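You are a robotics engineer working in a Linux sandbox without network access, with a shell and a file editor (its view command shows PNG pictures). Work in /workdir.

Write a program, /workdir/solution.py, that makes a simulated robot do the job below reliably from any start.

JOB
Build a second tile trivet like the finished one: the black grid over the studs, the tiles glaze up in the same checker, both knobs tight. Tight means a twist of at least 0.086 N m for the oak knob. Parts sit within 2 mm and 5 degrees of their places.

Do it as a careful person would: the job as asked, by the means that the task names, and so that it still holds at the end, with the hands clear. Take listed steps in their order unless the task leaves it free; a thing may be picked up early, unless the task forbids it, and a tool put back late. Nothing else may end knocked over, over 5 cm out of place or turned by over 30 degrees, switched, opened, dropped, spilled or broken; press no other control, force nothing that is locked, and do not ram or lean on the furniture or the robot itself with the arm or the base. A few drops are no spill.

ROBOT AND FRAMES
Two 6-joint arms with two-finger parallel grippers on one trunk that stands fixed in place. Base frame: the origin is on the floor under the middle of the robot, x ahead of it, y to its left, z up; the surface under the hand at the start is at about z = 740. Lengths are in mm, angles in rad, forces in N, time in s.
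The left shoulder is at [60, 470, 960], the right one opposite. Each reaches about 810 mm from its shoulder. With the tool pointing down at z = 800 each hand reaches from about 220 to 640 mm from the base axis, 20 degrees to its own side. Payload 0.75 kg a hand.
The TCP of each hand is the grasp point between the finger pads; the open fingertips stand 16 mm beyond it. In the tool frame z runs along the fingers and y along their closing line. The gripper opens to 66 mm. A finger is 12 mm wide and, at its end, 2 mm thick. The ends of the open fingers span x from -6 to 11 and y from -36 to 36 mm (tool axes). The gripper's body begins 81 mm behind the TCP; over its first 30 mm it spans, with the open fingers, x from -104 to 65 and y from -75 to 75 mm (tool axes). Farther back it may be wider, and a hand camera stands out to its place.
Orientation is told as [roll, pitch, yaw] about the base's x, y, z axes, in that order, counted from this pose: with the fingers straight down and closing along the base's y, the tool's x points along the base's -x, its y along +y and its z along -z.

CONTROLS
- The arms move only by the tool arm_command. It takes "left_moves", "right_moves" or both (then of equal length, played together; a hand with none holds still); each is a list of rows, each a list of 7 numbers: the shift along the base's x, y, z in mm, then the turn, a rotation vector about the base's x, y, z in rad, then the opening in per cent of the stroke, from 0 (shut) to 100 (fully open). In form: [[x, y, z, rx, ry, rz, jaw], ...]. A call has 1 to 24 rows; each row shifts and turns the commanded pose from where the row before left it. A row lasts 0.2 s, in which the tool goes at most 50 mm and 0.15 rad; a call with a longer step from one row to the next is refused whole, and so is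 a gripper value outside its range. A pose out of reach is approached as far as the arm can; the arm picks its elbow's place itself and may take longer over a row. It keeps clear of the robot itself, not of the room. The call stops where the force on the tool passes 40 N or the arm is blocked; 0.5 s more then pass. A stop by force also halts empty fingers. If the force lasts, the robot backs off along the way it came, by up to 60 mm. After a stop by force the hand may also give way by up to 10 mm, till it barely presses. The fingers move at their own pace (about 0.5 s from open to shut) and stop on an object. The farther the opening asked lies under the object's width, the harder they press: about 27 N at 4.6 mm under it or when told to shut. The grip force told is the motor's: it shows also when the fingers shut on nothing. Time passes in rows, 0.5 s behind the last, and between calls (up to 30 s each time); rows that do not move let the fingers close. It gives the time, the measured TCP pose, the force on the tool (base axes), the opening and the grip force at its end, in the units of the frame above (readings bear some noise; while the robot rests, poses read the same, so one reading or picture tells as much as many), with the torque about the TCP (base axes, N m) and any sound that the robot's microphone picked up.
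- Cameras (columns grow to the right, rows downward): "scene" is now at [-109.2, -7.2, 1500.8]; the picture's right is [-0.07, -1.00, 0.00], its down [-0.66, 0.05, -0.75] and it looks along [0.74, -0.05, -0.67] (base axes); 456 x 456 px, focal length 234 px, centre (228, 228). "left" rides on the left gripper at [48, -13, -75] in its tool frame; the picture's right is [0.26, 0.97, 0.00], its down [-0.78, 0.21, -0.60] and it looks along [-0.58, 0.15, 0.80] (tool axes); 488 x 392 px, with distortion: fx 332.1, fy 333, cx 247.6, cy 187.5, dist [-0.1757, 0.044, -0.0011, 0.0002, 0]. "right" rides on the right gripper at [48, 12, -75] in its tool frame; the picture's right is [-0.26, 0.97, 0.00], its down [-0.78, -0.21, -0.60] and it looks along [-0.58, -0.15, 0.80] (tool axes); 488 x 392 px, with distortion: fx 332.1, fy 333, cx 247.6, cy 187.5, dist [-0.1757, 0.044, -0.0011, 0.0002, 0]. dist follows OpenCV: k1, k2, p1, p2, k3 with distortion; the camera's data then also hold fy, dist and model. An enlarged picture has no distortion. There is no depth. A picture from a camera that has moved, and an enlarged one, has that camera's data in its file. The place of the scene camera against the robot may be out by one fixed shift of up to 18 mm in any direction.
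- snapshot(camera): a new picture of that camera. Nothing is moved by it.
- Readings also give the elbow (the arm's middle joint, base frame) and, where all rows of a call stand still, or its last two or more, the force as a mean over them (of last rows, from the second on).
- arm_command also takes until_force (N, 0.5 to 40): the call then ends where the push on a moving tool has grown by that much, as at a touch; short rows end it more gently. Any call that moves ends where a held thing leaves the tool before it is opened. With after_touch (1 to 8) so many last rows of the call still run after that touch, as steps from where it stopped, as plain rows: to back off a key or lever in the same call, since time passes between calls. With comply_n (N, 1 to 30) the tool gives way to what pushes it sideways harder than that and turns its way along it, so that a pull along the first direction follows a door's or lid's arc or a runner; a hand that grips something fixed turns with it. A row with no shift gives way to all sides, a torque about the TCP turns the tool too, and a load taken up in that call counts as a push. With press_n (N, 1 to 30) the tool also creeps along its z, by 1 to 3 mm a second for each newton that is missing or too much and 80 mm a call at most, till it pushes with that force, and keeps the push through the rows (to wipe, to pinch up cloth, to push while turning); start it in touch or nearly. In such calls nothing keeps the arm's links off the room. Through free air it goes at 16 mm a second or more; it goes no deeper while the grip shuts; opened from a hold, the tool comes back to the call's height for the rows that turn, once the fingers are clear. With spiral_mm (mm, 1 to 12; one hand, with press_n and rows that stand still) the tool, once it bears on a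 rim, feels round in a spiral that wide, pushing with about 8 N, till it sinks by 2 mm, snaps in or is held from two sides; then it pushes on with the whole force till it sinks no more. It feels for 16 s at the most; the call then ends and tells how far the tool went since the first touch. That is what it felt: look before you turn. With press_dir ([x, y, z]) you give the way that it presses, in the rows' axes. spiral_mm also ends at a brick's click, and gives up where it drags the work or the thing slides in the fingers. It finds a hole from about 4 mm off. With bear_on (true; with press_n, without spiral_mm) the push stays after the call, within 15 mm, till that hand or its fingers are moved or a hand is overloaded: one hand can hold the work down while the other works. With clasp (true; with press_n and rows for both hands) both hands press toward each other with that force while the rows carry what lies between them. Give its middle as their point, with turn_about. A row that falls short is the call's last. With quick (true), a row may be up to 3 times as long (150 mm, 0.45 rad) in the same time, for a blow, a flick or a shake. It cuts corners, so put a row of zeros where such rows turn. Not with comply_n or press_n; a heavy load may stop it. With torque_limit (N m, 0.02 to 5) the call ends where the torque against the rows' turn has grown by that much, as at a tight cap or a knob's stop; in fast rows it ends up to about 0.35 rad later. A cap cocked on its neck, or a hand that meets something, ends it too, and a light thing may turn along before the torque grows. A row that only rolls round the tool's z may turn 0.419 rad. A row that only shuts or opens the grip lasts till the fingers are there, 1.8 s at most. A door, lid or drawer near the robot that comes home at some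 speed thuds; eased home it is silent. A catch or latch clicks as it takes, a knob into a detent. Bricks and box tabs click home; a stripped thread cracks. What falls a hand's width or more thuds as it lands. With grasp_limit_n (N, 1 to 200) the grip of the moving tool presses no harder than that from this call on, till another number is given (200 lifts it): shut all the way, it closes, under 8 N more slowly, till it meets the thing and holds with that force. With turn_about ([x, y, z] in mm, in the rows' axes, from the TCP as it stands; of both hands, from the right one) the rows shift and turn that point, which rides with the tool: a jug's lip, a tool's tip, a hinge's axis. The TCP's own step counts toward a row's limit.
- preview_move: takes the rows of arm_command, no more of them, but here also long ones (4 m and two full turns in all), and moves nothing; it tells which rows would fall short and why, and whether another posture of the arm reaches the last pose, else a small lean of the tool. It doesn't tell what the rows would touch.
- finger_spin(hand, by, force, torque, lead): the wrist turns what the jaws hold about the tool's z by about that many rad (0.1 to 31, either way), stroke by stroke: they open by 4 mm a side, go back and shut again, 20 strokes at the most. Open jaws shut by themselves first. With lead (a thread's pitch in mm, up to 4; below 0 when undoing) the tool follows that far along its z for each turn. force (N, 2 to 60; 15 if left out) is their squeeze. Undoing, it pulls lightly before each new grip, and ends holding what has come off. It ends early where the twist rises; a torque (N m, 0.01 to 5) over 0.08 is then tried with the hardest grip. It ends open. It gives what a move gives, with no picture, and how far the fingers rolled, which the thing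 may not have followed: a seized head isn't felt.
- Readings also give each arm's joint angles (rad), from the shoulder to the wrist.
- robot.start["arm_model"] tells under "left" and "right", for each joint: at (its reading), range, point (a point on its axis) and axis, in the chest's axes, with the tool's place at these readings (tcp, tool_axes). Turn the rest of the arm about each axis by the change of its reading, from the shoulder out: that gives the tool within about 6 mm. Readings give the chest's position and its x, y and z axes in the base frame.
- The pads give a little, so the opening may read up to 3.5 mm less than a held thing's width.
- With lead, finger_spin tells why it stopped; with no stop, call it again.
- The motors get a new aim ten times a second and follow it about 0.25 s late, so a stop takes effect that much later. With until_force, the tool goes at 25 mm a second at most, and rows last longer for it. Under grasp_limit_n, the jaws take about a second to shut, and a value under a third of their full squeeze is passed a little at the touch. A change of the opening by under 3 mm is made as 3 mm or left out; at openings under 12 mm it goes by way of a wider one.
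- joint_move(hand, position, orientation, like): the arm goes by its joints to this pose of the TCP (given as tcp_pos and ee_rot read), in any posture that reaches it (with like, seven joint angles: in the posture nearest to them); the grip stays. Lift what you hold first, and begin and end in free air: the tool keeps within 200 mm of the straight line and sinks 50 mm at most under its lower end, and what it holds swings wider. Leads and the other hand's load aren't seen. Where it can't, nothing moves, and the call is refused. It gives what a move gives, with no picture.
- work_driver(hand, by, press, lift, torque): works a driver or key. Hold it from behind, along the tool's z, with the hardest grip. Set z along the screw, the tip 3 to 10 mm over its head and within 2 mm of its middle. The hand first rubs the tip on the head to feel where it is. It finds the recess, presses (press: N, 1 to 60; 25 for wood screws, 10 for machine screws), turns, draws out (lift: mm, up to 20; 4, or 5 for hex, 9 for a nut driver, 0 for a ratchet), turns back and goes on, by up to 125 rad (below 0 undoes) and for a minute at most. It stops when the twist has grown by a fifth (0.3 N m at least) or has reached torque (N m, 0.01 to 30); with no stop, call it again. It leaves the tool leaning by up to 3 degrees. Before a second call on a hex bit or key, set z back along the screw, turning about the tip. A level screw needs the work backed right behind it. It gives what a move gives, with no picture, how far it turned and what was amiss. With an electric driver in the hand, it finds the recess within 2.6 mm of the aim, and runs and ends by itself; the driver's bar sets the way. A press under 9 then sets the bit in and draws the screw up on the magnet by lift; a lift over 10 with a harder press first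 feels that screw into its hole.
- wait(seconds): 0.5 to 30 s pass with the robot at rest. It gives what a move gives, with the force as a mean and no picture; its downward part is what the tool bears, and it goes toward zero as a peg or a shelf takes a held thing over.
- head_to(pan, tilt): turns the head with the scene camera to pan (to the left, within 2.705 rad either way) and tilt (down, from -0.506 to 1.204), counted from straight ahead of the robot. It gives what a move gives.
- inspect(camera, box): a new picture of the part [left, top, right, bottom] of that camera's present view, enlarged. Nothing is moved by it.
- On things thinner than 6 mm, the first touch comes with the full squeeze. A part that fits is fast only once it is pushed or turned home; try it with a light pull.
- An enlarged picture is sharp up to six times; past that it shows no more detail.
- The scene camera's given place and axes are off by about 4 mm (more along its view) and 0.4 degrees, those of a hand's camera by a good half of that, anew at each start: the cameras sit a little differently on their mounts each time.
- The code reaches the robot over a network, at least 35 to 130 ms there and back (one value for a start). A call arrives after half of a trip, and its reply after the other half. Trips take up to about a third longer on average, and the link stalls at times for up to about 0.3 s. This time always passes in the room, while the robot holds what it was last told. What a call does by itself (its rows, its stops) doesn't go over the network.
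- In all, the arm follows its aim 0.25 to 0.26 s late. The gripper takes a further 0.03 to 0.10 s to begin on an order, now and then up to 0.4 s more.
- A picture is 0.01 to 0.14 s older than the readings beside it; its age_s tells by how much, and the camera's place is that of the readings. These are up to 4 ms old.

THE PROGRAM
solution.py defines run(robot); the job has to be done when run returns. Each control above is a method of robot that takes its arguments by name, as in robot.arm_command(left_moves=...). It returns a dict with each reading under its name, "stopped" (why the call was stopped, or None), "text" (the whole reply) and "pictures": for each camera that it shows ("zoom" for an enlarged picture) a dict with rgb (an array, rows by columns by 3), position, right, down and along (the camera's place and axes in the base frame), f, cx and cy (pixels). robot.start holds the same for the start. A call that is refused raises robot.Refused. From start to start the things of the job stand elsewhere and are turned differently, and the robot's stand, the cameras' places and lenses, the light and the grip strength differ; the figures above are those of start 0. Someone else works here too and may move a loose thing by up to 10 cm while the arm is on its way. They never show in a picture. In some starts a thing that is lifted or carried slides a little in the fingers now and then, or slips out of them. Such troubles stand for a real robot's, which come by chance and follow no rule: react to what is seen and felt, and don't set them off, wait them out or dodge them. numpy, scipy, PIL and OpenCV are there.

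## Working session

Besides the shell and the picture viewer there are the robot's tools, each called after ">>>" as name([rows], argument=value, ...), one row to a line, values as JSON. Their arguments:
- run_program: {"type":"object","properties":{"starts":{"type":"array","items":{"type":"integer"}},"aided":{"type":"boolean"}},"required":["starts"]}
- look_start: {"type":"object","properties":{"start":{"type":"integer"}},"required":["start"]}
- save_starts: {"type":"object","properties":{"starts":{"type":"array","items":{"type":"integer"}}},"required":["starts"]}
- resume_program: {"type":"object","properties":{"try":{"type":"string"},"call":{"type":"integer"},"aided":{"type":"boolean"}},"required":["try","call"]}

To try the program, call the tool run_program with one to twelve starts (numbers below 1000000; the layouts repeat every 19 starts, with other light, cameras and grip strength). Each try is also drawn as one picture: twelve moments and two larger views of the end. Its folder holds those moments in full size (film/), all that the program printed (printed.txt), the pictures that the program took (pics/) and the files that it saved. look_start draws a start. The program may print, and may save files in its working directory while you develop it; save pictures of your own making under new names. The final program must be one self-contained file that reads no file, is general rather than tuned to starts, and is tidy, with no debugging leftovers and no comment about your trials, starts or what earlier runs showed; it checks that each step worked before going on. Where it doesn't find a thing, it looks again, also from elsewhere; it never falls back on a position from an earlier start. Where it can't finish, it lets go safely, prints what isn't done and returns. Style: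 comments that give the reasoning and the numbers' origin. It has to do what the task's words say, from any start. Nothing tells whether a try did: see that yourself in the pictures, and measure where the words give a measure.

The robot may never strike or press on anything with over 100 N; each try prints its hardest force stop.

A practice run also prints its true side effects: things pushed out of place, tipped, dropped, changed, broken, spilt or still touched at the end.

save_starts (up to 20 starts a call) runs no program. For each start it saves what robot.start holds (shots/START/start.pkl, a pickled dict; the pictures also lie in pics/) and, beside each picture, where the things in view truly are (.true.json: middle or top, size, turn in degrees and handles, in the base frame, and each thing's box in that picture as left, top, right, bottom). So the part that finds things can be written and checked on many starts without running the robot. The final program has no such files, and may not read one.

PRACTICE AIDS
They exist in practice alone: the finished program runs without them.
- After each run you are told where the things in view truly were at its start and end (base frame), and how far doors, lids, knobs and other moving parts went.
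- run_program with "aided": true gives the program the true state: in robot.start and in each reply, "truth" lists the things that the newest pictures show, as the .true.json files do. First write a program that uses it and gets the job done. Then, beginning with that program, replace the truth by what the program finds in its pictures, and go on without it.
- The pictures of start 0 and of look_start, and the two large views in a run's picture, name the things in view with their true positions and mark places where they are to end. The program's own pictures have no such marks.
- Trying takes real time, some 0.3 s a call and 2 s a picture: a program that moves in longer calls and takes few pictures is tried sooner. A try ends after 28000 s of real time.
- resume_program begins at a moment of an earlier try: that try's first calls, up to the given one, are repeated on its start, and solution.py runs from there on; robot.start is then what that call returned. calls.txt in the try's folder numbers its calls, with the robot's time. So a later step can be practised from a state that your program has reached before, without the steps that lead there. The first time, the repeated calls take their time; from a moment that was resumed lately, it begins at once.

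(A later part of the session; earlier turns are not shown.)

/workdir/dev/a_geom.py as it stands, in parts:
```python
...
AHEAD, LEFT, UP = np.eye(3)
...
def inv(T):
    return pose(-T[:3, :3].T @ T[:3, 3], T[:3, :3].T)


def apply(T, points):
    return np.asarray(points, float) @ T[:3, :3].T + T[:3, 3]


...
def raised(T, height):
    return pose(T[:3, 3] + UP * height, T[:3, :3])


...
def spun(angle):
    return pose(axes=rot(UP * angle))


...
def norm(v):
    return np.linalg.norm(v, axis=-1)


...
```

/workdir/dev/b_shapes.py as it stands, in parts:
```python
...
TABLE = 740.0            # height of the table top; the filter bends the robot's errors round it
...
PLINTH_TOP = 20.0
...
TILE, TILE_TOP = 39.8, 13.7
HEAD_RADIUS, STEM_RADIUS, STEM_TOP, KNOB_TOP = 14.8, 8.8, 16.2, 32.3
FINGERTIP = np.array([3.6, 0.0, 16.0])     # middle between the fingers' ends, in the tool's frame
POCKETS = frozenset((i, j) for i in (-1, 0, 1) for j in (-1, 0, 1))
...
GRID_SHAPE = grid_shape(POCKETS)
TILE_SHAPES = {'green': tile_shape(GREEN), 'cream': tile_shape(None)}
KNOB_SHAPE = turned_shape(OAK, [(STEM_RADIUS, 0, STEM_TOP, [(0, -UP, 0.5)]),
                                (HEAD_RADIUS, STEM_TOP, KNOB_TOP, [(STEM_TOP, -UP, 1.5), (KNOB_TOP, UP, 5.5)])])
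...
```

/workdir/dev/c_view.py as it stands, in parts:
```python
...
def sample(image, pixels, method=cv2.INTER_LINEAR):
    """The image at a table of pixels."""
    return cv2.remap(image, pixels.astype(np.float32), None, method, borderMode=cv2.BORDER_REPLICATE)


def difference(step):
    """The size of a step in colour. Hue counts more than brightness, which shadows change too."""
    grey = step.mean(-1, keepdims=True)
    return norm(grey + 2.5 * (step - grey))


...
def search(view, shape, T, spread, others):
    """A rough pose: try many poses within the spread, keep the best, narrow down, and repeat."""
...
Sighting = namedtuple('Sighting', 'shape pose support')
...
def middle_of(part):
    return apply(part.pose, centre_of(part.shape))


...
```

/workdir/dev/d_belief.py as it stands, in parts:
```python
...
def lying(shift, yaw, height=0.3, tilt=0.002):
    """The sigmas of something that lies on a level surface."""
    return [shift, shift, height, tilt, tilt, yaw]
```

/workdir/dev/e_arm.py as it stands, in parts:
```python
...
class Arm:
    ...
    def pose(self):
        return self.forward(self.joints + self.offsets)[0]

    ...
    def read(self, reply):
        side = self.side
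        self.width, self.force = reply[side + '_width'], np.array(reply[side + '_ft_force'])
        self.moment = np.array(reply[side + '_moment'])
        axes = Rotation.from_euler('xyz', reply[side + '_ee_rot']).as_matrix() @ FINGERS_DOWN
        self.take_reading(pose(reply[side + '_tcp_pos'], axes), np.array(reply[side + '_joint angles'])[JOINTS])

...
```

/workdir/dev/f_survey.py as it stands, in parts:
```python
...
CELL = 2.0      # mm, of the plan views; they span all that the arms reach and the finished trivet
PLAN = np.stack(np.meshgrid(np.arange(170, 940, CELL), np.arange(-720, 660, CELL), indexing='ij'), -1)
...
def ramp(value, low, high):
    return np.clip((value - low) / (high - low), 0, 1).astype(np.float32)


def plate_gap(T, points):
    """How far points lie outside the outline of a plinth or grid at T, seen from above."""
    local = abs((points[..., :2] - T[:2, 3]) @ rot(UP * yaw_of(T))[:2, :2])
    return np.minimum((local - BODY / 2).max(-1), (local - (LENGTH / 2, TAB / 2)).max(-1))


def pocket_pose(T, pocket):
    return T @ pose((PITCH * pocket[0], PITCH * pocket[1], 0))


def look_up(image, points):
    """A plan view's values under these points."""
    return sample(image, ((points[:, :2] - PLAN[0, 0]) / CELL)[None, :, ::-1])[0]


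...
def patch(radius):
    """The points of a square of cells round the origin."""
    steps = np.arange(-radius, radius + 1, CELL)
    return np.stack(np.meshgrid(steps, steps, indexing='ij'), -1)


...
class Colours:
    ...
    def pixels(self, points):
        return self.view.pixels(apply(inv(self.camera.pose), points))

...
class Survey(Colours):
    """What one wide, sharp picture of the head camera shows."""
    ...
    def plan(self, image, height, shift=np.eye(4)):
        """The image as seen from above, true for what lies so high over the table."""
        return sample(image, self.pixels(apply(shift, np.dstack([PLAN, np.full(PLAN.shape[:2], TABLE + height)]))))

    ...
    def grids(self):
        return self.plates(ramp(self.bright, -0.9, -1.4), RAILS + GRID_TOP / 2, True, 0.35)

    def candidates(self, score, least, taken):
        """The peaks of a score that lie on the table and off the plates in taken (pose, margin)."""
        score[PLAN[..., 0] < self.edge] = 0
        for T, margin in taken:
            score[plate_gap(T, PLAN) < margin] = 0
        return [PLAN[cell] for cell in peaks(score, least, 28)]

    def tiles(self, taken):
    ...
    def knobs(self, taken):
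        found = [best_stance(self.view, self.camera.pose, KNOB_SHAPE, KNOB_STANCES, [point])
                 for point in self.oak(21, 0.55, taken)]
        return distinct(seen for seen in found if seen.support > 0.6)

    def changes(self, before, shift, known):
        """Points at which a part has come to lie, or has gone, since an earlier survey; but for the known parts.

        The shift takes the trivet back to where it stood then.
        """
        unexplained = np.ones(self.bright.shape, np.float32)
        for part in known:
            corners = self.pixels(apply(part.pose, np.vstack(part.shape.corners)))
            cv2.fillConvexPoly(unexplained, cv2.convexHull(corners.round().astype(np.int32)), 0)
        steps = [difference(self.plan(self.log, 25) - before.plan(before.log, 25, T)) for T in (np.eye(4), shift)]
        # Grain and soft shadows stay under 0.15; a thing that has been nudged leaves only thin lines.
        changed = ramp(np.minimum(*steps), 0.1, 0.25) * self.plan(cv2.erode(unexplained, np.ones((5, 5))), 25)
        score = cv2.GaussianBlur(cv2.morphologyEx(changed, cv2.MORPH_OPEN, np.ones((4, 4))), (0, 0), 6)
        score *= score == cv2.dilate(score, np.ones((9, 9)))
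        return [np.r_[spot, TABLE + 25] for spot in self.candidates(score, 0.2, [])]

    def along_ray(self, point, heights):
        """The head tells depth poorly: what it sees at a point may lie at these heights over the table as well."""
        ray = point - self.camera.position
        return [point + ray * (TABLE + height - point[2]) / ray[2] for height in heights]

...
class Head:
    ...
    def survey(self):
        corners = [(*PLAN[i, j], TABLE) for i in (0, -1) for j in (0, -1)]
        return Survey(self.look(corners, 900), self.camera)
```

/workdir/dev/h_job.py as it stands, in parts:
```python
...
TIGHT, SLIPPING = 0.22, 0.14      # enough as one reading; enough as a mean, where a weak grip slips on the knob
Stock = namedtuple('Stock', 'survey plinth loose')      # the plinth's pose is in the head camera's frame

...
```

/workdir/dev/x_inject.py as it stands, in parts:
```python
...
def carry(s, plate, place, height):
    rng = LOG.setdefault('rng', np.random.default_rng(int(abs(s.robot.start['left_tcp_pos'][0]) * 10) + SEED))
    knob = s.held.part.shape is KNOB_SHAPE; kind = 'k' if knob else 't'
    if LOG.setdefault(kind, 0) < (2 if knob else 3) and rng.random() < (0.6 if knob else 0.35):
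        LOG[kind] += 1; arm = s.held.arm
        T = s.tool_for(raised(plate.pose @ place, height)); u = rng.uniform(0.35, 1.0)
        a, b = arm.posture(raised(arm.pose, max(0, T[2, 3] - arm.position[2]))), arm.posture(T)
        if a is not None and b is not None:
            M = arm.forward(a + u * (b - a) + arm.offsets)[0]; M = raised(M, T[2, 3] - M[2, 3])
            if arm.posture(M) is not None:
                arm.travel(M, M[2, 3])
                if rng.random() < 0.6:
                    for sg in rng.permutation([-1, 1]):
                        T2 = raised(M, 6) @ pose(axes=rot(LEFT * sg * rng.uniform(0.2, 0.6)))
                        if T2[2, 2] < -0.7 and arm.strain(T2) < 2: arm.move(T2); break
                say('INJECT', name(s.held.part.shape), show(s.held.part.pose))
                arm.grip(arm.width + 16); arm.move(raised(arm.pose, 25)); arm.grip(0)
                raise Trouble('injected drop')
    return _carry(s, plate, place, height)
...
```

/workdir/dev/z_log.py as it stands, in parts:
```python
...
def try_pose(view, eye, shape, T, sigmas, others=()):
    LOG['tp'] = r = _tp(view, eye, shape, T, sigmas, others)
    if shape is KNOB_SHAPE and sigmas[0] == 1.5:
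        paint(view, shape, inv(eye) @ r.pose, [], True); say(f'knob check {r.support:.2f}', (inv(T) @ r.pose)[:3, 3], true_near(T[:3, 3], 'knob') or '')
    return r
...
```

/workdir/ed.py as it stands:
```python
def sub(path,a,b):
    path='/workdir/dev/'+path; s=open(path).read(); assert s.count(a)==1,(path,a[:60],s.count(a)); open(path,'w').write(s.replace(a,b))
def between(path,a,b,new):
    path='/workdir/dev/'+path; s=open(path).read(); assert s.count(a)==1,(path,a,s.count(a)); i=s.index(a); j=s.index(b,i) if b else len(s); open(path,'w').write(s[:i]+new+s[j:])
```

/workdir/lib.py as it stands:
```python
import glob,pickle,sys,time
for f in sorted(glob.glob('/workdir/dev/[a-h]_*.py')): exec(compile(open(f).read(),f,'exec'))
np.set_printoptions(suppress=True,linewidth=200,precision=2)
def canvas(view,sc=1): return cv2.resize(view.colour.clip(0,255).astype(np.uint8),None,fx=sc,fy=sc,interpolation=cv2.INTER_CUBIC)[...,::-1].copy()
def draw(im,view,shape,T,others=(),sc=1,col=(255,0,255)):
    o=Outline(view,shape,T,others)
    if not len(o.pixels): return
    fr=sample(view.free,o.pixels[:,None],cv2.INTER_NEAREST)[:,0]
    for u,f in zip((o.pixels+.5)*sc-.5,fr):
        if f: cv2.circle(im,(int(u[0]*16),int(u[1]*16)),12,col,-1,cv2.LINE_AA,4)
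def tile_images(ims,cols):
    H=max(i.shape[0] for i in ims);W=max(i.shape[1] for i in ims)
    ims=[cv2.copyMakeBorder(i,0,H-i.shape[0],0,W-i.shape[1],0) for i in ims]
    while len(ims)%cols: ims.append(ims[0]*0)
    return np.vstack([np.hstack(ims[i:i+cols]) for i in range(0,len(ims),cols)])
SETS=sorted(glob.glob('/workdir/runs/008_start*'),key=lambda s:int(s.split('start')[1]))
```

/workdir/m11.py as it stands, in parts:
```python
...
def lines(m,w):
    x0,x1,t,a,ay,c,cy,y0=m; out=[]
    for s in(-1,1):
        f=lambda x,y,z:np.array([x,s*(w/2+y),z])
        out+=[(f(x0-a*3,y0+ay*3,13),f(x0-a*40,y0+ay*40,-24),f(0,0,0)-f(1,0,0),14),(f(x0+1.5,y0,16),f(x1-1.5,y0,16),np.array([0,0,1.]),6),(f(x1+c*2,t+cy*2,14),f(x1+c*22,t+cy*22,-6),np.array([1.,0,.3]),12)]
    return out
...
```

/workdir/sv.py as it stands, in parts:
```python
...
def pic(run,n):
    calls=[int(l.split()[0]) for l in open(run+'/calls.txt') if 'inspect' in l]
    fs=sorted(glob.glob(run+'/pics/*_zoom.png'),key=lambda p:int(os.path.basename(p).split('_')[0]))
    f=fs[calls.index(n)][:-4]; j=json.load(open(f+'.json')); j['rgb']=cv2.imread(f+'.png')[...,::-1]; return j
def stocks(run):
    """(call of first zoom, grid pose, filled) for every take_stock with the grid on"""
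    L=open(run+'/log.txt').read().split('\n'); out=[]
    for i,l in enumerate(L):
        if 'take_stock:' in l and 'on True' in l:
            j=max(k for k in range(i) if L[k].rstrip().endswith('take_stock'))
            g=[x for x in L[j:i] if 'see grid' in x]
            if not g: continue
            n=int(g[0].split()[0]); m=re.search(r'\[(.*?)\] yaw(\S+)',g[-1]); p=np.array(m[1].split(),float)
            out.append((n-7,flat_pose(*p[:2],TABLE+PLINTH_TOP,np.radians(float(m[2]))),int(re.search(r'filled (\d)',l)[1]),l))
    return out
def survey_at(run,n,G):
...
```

```bash
cd /workdir; cat > t24.py <<'EOF'
import glob,re,numpy as np
rows=[]
def tips(l):
    m=re.search(r'see (green|cream) (\S+) .*held \[(.*?)\] yaw(\S+) tilt(\S+)',l)
    if not m: return None
    x,y,z=map(float,m[3].split()); t=np.radians(180-float(m[5]))*np.sign(x-3.6)
    return z-16*np.cos(t)+3.6*np.sin(t)-4.9*abs(np.sin(t))
for d in sorted(glob.glob('runs/03[7-9]_*')+glob.glob('runs/04*')):
    try: L=open(d+'/log.txt').read().split('\n')
    except: continue
    for i,l in enumerate(L):
        if 'set_tile' in l:
            j=next((k for k in range(i+1,len(L)) if 'set_tile' in L[k] or 'take_stock' in L[k]),len(L))
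            seq=[tips(x) for x in L[i:j] if tips(x) is not None]
            res=[x.split('slide_in:')[1] for x in L[i:j] if 'slide_in:' in x]
            if res: rows.append((seq[-2],d[5:],l.split()[0],np.round(seq,1),res[-1],[x.split('->')[1] for x in L[i:j] if 'grip: 48' in x], sum('grab' in x for x in L[i:j])))
v=np.array([r[0] for r in rows]); print(len(v),np.percentile(v,[0,1,5,25,50,75,95,99,100]).round(1), np.bincount([r[-1] for r in rows]))
d=np.array([r[3][-2]-r[3][-4] for r in rows]); print(np.percentile(d,[0,1,5,25,50,75,95,99,100]).round(1))
rows.sort(key=lambda r:r[0])
for r in rows[:16]+rows[-6:]: print(*r[1:])
EOF
python t24.py
```

```text
203 [ 4.1  4.5  5.4  6.3  6.9  7.7  9.7 11.4 16.6] [  0 165  29   6   2   0   1]
[-2.1 -1.8 -1.3 -0.8 -0.4  0.   2.5  4.4  9.3]
041_start53 374 [8.9 5.5 3.8 4.1 3.8]  True [-0.49  0.57  2.69] [' 47.3'] 2
041_start41 413 [5.4 4.8 4.3 4.3]  True [-0.4  -0.23  2.25] [' 47.9'] 1
041_start54 120 [5.5 5.3 4.5 4.1]  True [0.17 0.37 1.78] [' 47.8'] 1
038_start46 329 [5.7 4.8 4.6 4.9]  True [-0.2   0.65  0.81] [' 47.9'] 1
041_start39 144 [4.8 5.5 5.1 4.8 5. ]  True [-0.58  0.1   1.08] [' 47.8'] 2
041_start54 316 [6.3 5.7 4.9 4.7]  True [-0.71  0.71  1.36] [' 47.9'] 1
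041_start47 278 [8.6 5.4 5.2 5.  5. ]  True [-0.82 -0.13  1.76] [' 47.8'] 2
041_start49 344 [5.5 5.3 5.1 3.9]  True [-0.42  1.53  0.93] [' 47.5'] 1
038_start44 368 [6.2 5.3 5.2 5.5]  True [-0.33  0.42  1.36] [' 48.2'] 1
041_start53 158 [8.5 6.7 5.  5.4 6.3]  True [0.34 0.13 0.55] [' 47.7'] 2
041_start52 273 [6.5 5.5 5.4 5.4]  True [-0.18 -0.45  0.5 ] [' 47.7'] 1
038_start46 435 [5.6 5.4 5.4 5.5]  True [-0.6  -0.53  0.71] [' 47.9'] 1
041_start50 440 [5.7 5.5 5.5 5.6]  True [-0.61 -0.61  0.32] [' 47.9'] 1
041_start54 338 [5.  6.1 5.7 5.5 5.5]  True [-0.24  0.33  0.71] [' 47.8'] 2
038_start42 72 [6.6 6.1 5.6 5.6]  True [0.27 0.7  0.11] [' 47.7'] 1
038_start43 438 [6.4 5.8 5.6 5.4]  True [-0.59 -0.73  0.85] [' 47.8'] 1
041_start53 247 [ 9.9  7.7  8.9 11.2 11. ]  True [0.1  0.28 0.77] [' 47.7'] 2
038_start42 342 [ 8.5  8.4 10.7 11.2 11.2]  True [ 0.23 -0.37  1.14] [' 47.7'] 2
037_start75 130 [ 7.  10.7 11.4 10.9]  True [-1.09  0.37  0.79] [' 48.0'] 1
038_start45 139 [ 8.2  9.  11.4 11.2]  True [-0.37  0.15  0.18] [' 47.9'] 1
038_start44 250 [ 7.1 12.6 11.6 11.8]  True [ 0.85  0.79 -0.22] [' 48.0'] 1
037_start28 180 [ 9.4  7.3  8.9 16.6 17.3]  True [ 2.89  0.56 -5.75] [' 47.9'] 2
```

```bash
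cd /workdir; cp -r dev dev_bak_1430; python - <<'EOF'
from ed import *
between('f_survey.py','    def changes(self','    def along_ray','''    def silhouettes(self, parts, margin):
        """Where in the picture these parts show, and so many pixels round them."""
        mask = np.zeros(self.bright.shape, np.float32)
        for part in parts:
            corners = self.pixels(apply(part.pose, np.vstack(part.shape.corners)))
            cv2.fillConvexPoly(mask, cv2.convexHull(corners.round().astype(np.int32)), 1)
        return cv2.dilate(mask, np.ones((2 * margin + 1,) * 2))

    def cleared(self, parts):
        """The colours, with these parts and their shadows painted over from round about."""
        rest = np.dstack([1 - self.silhouettes(parts, 7)] * 3)
        blend = cv2.GaussianBlur(self.log * rest, (0, 0), 9) / (cv2.GaussianBlur(rest, (0, 0), 9) + 1e-6)
        return np.where(rest > 0, self.log, blend)

    def changes(self, before, shift, known):
        """Points at which something has come to lie on the cleared table of before, but for the known parts.

        Each comes with the share of a tile's area that has changed there. The shift takes the trivet back to
        where it stood then.
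        """
        steps = [difference(self.plan(self.log, 25) - before.survey.plan(before.cleared, 25, T)) for T in (np.eye(4), shift)]
        # Grain and soft shadows stay under 0.15, except on black, which no loose part is.
        changed = ramp(np.minimum(*steps), 0.1, 0.25) * (self.plan(self.bright, 25) > -1.5)
        kinds = self.kinds(raised_plan(25), 0.1)
        for kind, shape in {**TILE_SHAPES, 'oak': KNOB_SHAPE}.items():
            changed *= 1 - kinds[kind] * self.plan(self.silhouettes([part for part in known if part.shape is shape], 3), 25)
        # A thing that has been nudged leaves only thin lines.
        score = cv2.GaussianBlur(cv2.morphologyEx(changed, cv2.MORPH_OPEN, np.ones((4, 4))), (0, 0), 6)
        score *= score == cv2.dilate(score, np.ones((9, 9)))
        points = [np.r_[spot, TABLE + 25] for spot in self.candidates(score, 0.15, [])]
        return [(look_up(score, point[None])[0], point) for point in points]

''')
sub('f_survey.py','''        return sample(image, self.pixels(apply(shift, np.dstack([PLAN, np.full(PLAN.shape[:2], TABLE + height)]))))''','''        return sample(image, self.pixels(apply(shift, raised_plan(height))))''')
sub('f_survey.py','''def look_up(image''','''def raised_plan(height):
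    return np.dstack([PLAN, np.full(PLAN.shape[:2], TABLE + height)])


def look_up(image''')
EOF
cat > t25.py <<'EOF'
import sys; sys.argv=sys.argv
from sv import *
Stock=namedtuple('Stock','survey plinth cleared')
ims=[]
for name in sys.argv[2:]:
    run='runs/'+name; st=stocks(run); L=open(run+'/log.txt').read().split('\n')
    n0,G0,*_=st[0]; last=None
    for n1,G1,f,l in st[1:]:
        i=L.index(l); prev=[x for x in L[:i] if 'TROUBLE' in x or 'take_stock:' in x][-1]
        if not ('injected' in prev or 'slipped' in prev or 'between the' in prev or (name,n1) in (('041_start47',376),('041_start53',525))): continue
        S1,s1=survey_at(run,n1,G1); S0=Survey(survey_at(run,n0,G0)[0].view,S1.camera)
        g0=try_pose(S0.view,S1.camera.pose,GRID_SHAPE,G0,lying(5,.03)).pose
        if g0[:3,0]@G1[:3,0]<0: g0=g0@spun(np.pi)
        tk=lambda G:[(raised(G,-PLINTH_TOP),10)]+[(T,45) for T in S0.grids() if norm(T[:2,3]-G[:2,3])>100]
        B=Stock(S0,None,S0.cleared(S0.tiles(tk(g0))+S0.knobs(tk(g0))))
        chk=[x for x in L[i-12:i] if 'check head' in x]
        seated=[Sighting(TILE_SHAPES[c],pocket_pose(G1,p),1) for p in POCKETS for c in TILE_SHAPES if S1.kinds(apply(pocket_pose(G1,p)@pose(UP*TILE_TOP),np.pad(patch(16),((0,0),(0,0),(0,1)))))[c].mean()>0.4]
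        known=seated+S1.tiles(tk(G1))+S1.knobs(tk(G1))
        pts=S1.changes(B,g0@inv(G1),known)
        im=S1.plan(S1.view.colour,25).clip(0,255).astype(np.uint8)[...,::-1][::-1,::-1].copy()
        for sc,p in pts:
            u=(np.array(im.shape[:2])-1-(p[:2]-PLAN[0,0])/CELL)[::-1].astype(int)
            cv2.circle(im,tuple(u),3,(0,0,255),-1); cv2.putText(im,f'{sc*100:.0f}',tuple(u+(4,-4)),0,.4,(255,0,255),1)
        im=im[130:360,40:640].copy(); cv2.putText(im,f'{name[-2:]} {n1} n{len(pts)}',(2,12),0,.5,(0,0,255),1); ims.append(im)
cv2.imwrite(sys.argv[1],tile_images(ims,3))
EOF
(OMP_NUM_THREADS=1 python t25.py v/a.png 041_start47 041_start49 041_start53 041_start39 &) ; OMP_NUM_THREADS=1 python t25.py v/b.png 041_start41 041_start50 041_start52 041_start54; sleep 5
```

```text
Traceback (most recent call last):
  File "/workdir/t25.py", line 11, in <module>
    S1,s1=survey_at(run,n1,G1); S0=Survey(survey_at(run,n0,G0)[0].view,S1.camera)
          ~~~~~~~~~^^^^^^^^^^^
  File "/workdir/sv.py", line 23, in survey_at
    P=[pic(run,n+k) for k in range(8)]
       ~~~^^^^^^^^^
  File "/workdir/sv.py", line 10, in pic
    f=fs[calls.index(n)][:-4]; j=json.load(open(f+'.json')); j['rgb']=cv2.imread(f+'.png')[...,::-1]; return j
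         ~~~~~~~~~~~^^^
ValueError: 182 is not in list
```

View /workdir/v/a.png

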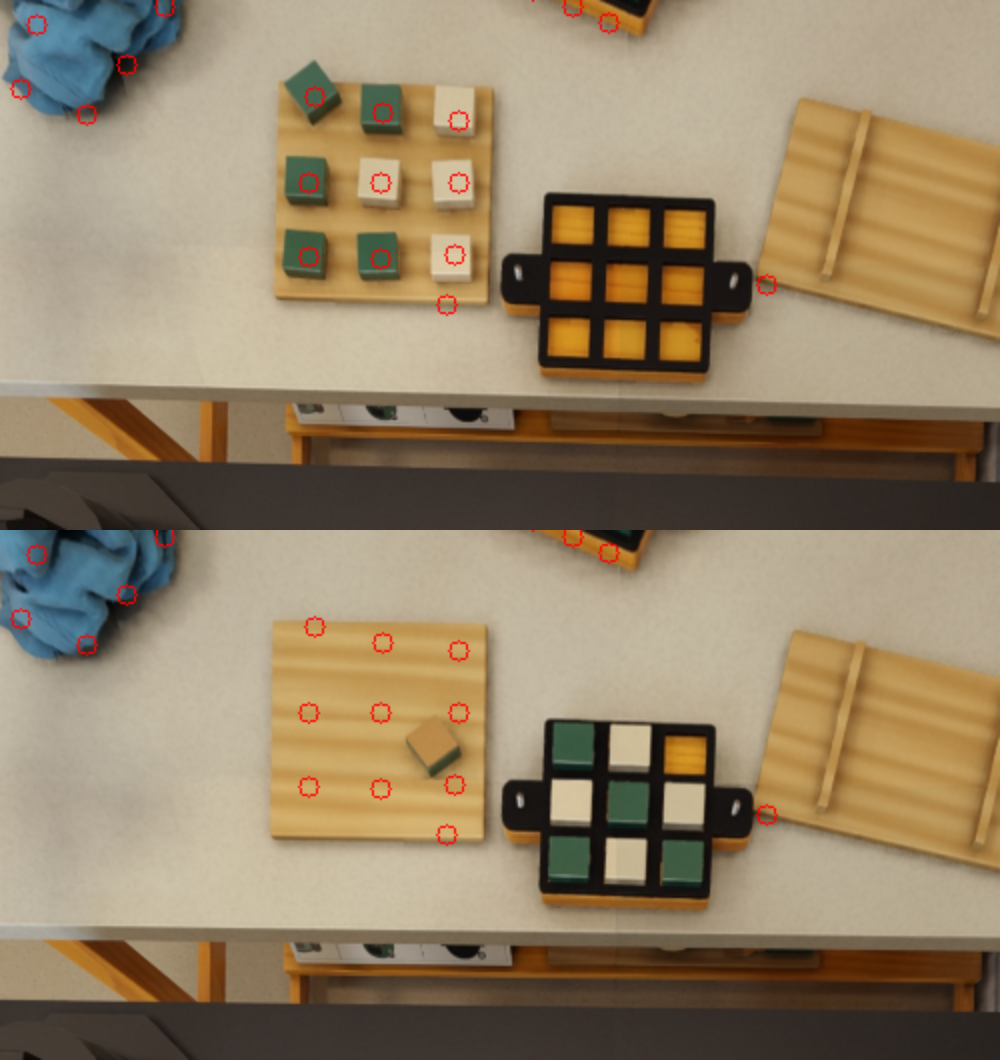

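```bash
cd /workdir; python - <<'EOF'
s=open('sv.py').read()
s=s.replace("out.append((n-7,","out.append(((max(int(L[j].split()[0]),0),n),")
s=s.replace("    P=[pic(run,n+k) for k in range(8)]","    calls=[int(l.split()[0]) for l in open(run+'/calls.txt') if 'inspect' in l]\n    P=[pic(run,k) for k in calls if n[0]<k<=n[1]]")
open('sv.py','w').write(s)
s=open('t25.py').read()
s=s.replace("(name,n1) in (('041_start47',376),('041_start53',525))","(name,n1[1]) in (('041_start47',383),('041_start53',532))").replace("{n1} n","{n1[1]} n")
open('t25.py','w').write(s)
EOF
rm -f v/a.png v/b.png; OMP_NUM_THREADS=1 python t25.py v/a.png 041_start47 041_start49 041_start53 041_start39 & OMP_NUM_THREADS=1 python t25.py v/b.png 041_start41 041_start50 041_start52 041_start54; wait; ls -la v/a.png v/b.png
```

```text
-rw-r--r-- 1 agent agent 2903375 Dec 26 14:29 v/a.png
-rw-r--r-- 1 agent agent 3849017 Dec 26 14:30 v/b.png
```

View /workdir/v/a.png

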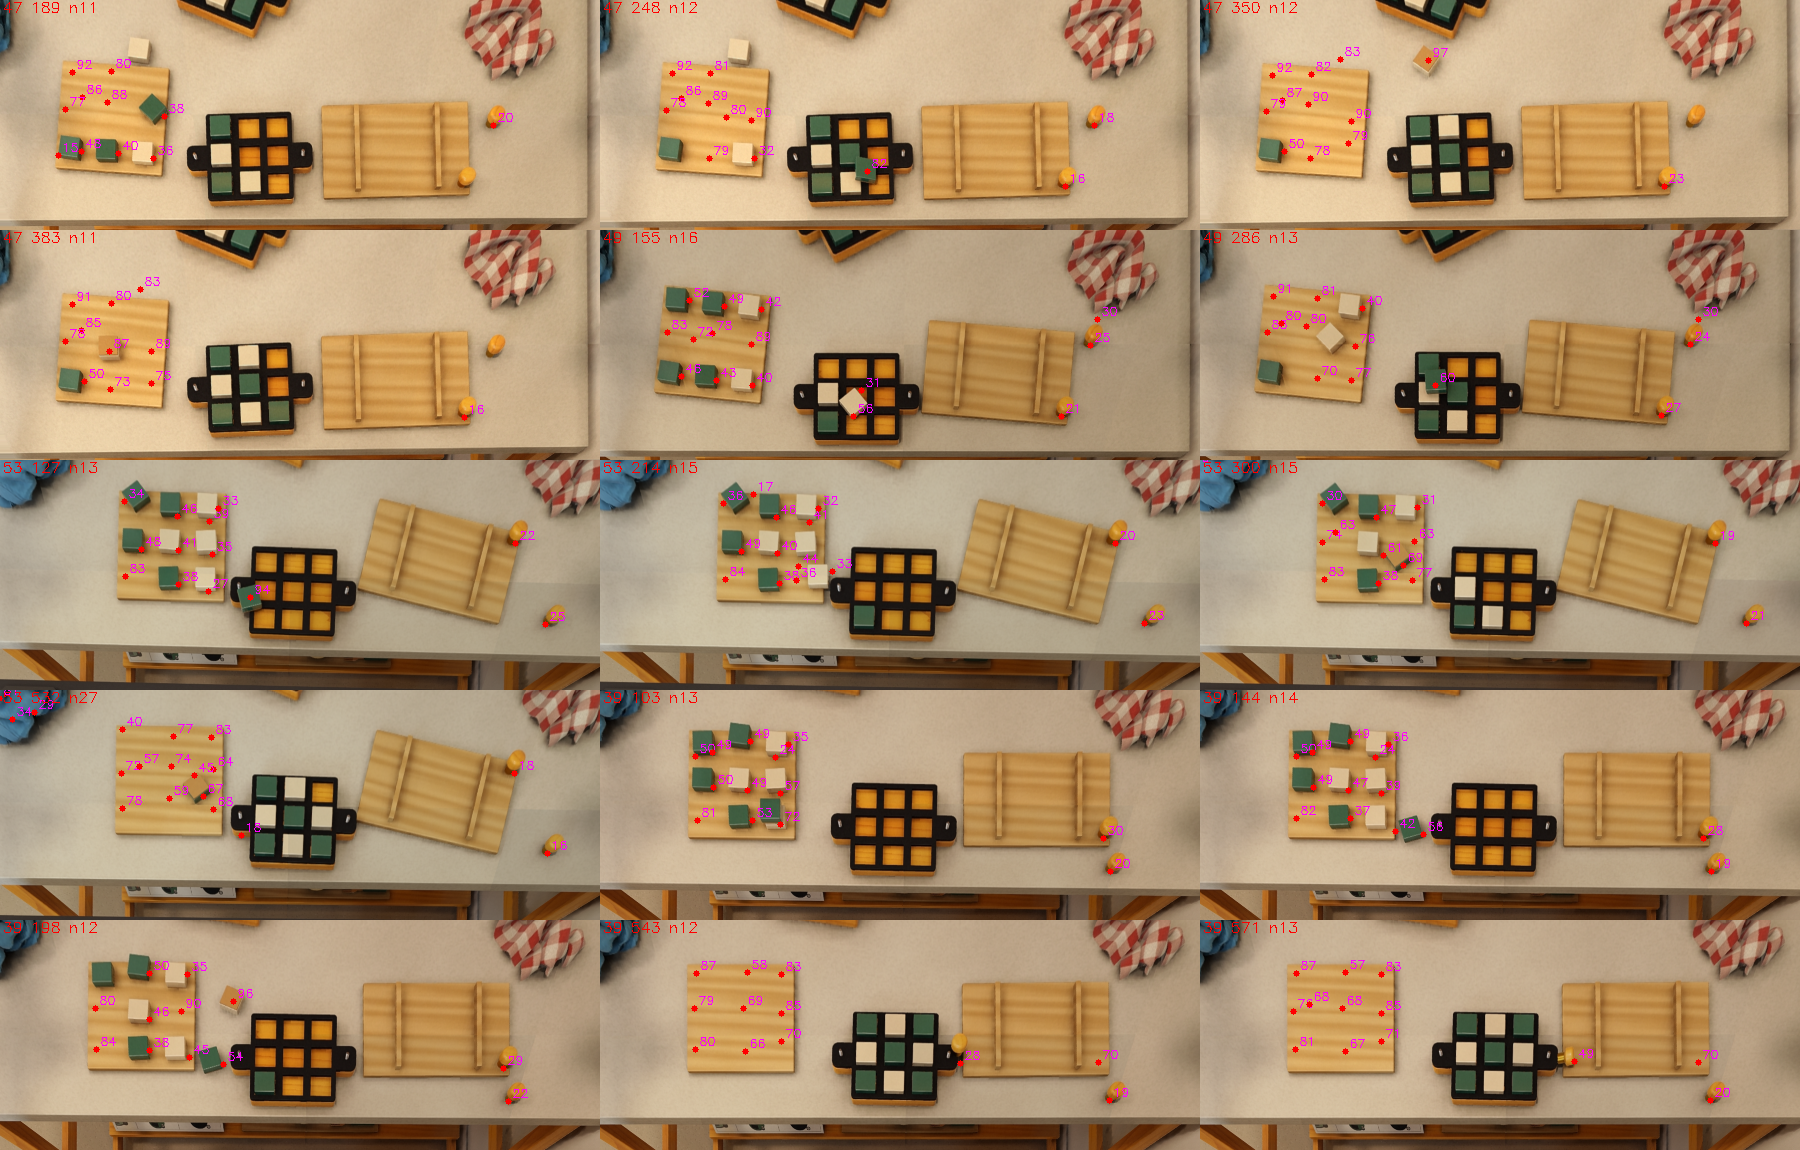

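```bash
cd /workdir; python - <<'EOF'
from ed import *
between('f_survey.py','    def silhouettes(self','    def along_ray','''    def silhouettes(self, parts, margin):
        """A plan view of where these parts show, and of so many pixels round them."""
        mask = np.zeros(self.bright.shape, np.float32)
        for part in parts:
            corners = self.pixels(apply(part.pose, np.vstack(part.shape.corners)))
            cv2.fillConvexPoly(mask, cv2.convexHull(corners.round().astype(np.int32)), 1)
        return self.plan(cv2.dilate(mask, np.ones((2 * margin + 1,) * 2)), 25)

    def changes(self, before, shift, fitted, loose):
        """Where a thing has come to lie since the stock before, other than the known parts: (score up to 1, point).

        The shift takes the trivet back to where it stood then.
        """
        now, (then, shifted) = self.plan(self.log, 25), (before.survey.plan(before.survey.log, 25, T) for T in (np.eye(4), shift))
        # Where a part lay, with its shadow of 18 pixels, there should now be the colour that is usual round about.
        usual = cv2.medianBlur(np.uint8(np.clip(100 * now + 200, 0, 255)), 41) / np.float32(100) - 2
        then = np.where(before.survey.silhouettes(before.loose, 18)[..., None] > 0, usual, then)
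        # Grain and soft shadows stay under 0.15, except on black, which no loose part is.
        changed = ramp(np.minimum(difference(now - then), difference(now - shifted)), 0.1, 0.25)
        changed *= (now[..., 1] > -1.5) * (1 - self.silhouettes(loose, 18))
        kinds = self.kinds(raised_plan(25), 0.1)
        for kind, shape in {**TILE_SHAPES, 'oak': KNOB_SHAPE}.items():      # something may lie on a fitted part
            changed *= 1 - kinds[kind] * self.silhouettes([part for part in fitted if part.shape is shape], 3)
        # A thing that has been nudged leaves only thin lines.
        score = cv2.GaussianBlur(cv2.morphologyEx(changed, cv2.MORPH_OPEN, np.ones((4, 4))), (0, 0), 6)
        score *= score == cv2.dilate(score, np.ones((9, 9)))
        points = [np.r_[spot, TABLE + 25] for spot in self.candidates(score, 0.15, [])]
        return [(look_up(score, point[None])[0], point) for point in points]

''')
s=open('t25.py').read()
s=s.replace("'survey plinth cleared'","'survey plinth loose'").replace("S0.cleared(S0.tiles(tk(g0))+S0.knobs(tk(g0)))","S0.tiles(tk(g0))+S0.knobs(tk(g0))").replace("g0@inv(G1),known)","g0@inv(G1),seated,[k for k in known[len(seated):] if plate_gap(G1,middle_of(k))>35 and k.support>.8])")
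open('t25.py','w').write(s)
EOF
rm -f v/a.png v/b.png; OMP_NUM_THREADS=1 python t25.py v/a.png 041_start47 041_start49 041_start53 041_start39 & OMP_NUM_THREADS=1 python t25.py v/b.png 041_start41 041_start50 041_start52 041_start54; wait; ls -la v/a.png v/b.png
```

```text
-rw-r--r-- 1 agent agent 2889001 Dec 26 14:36 v/a.png
-rw-r--r-- 1 agent agent 3836065 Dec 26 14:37 v/b.png
```

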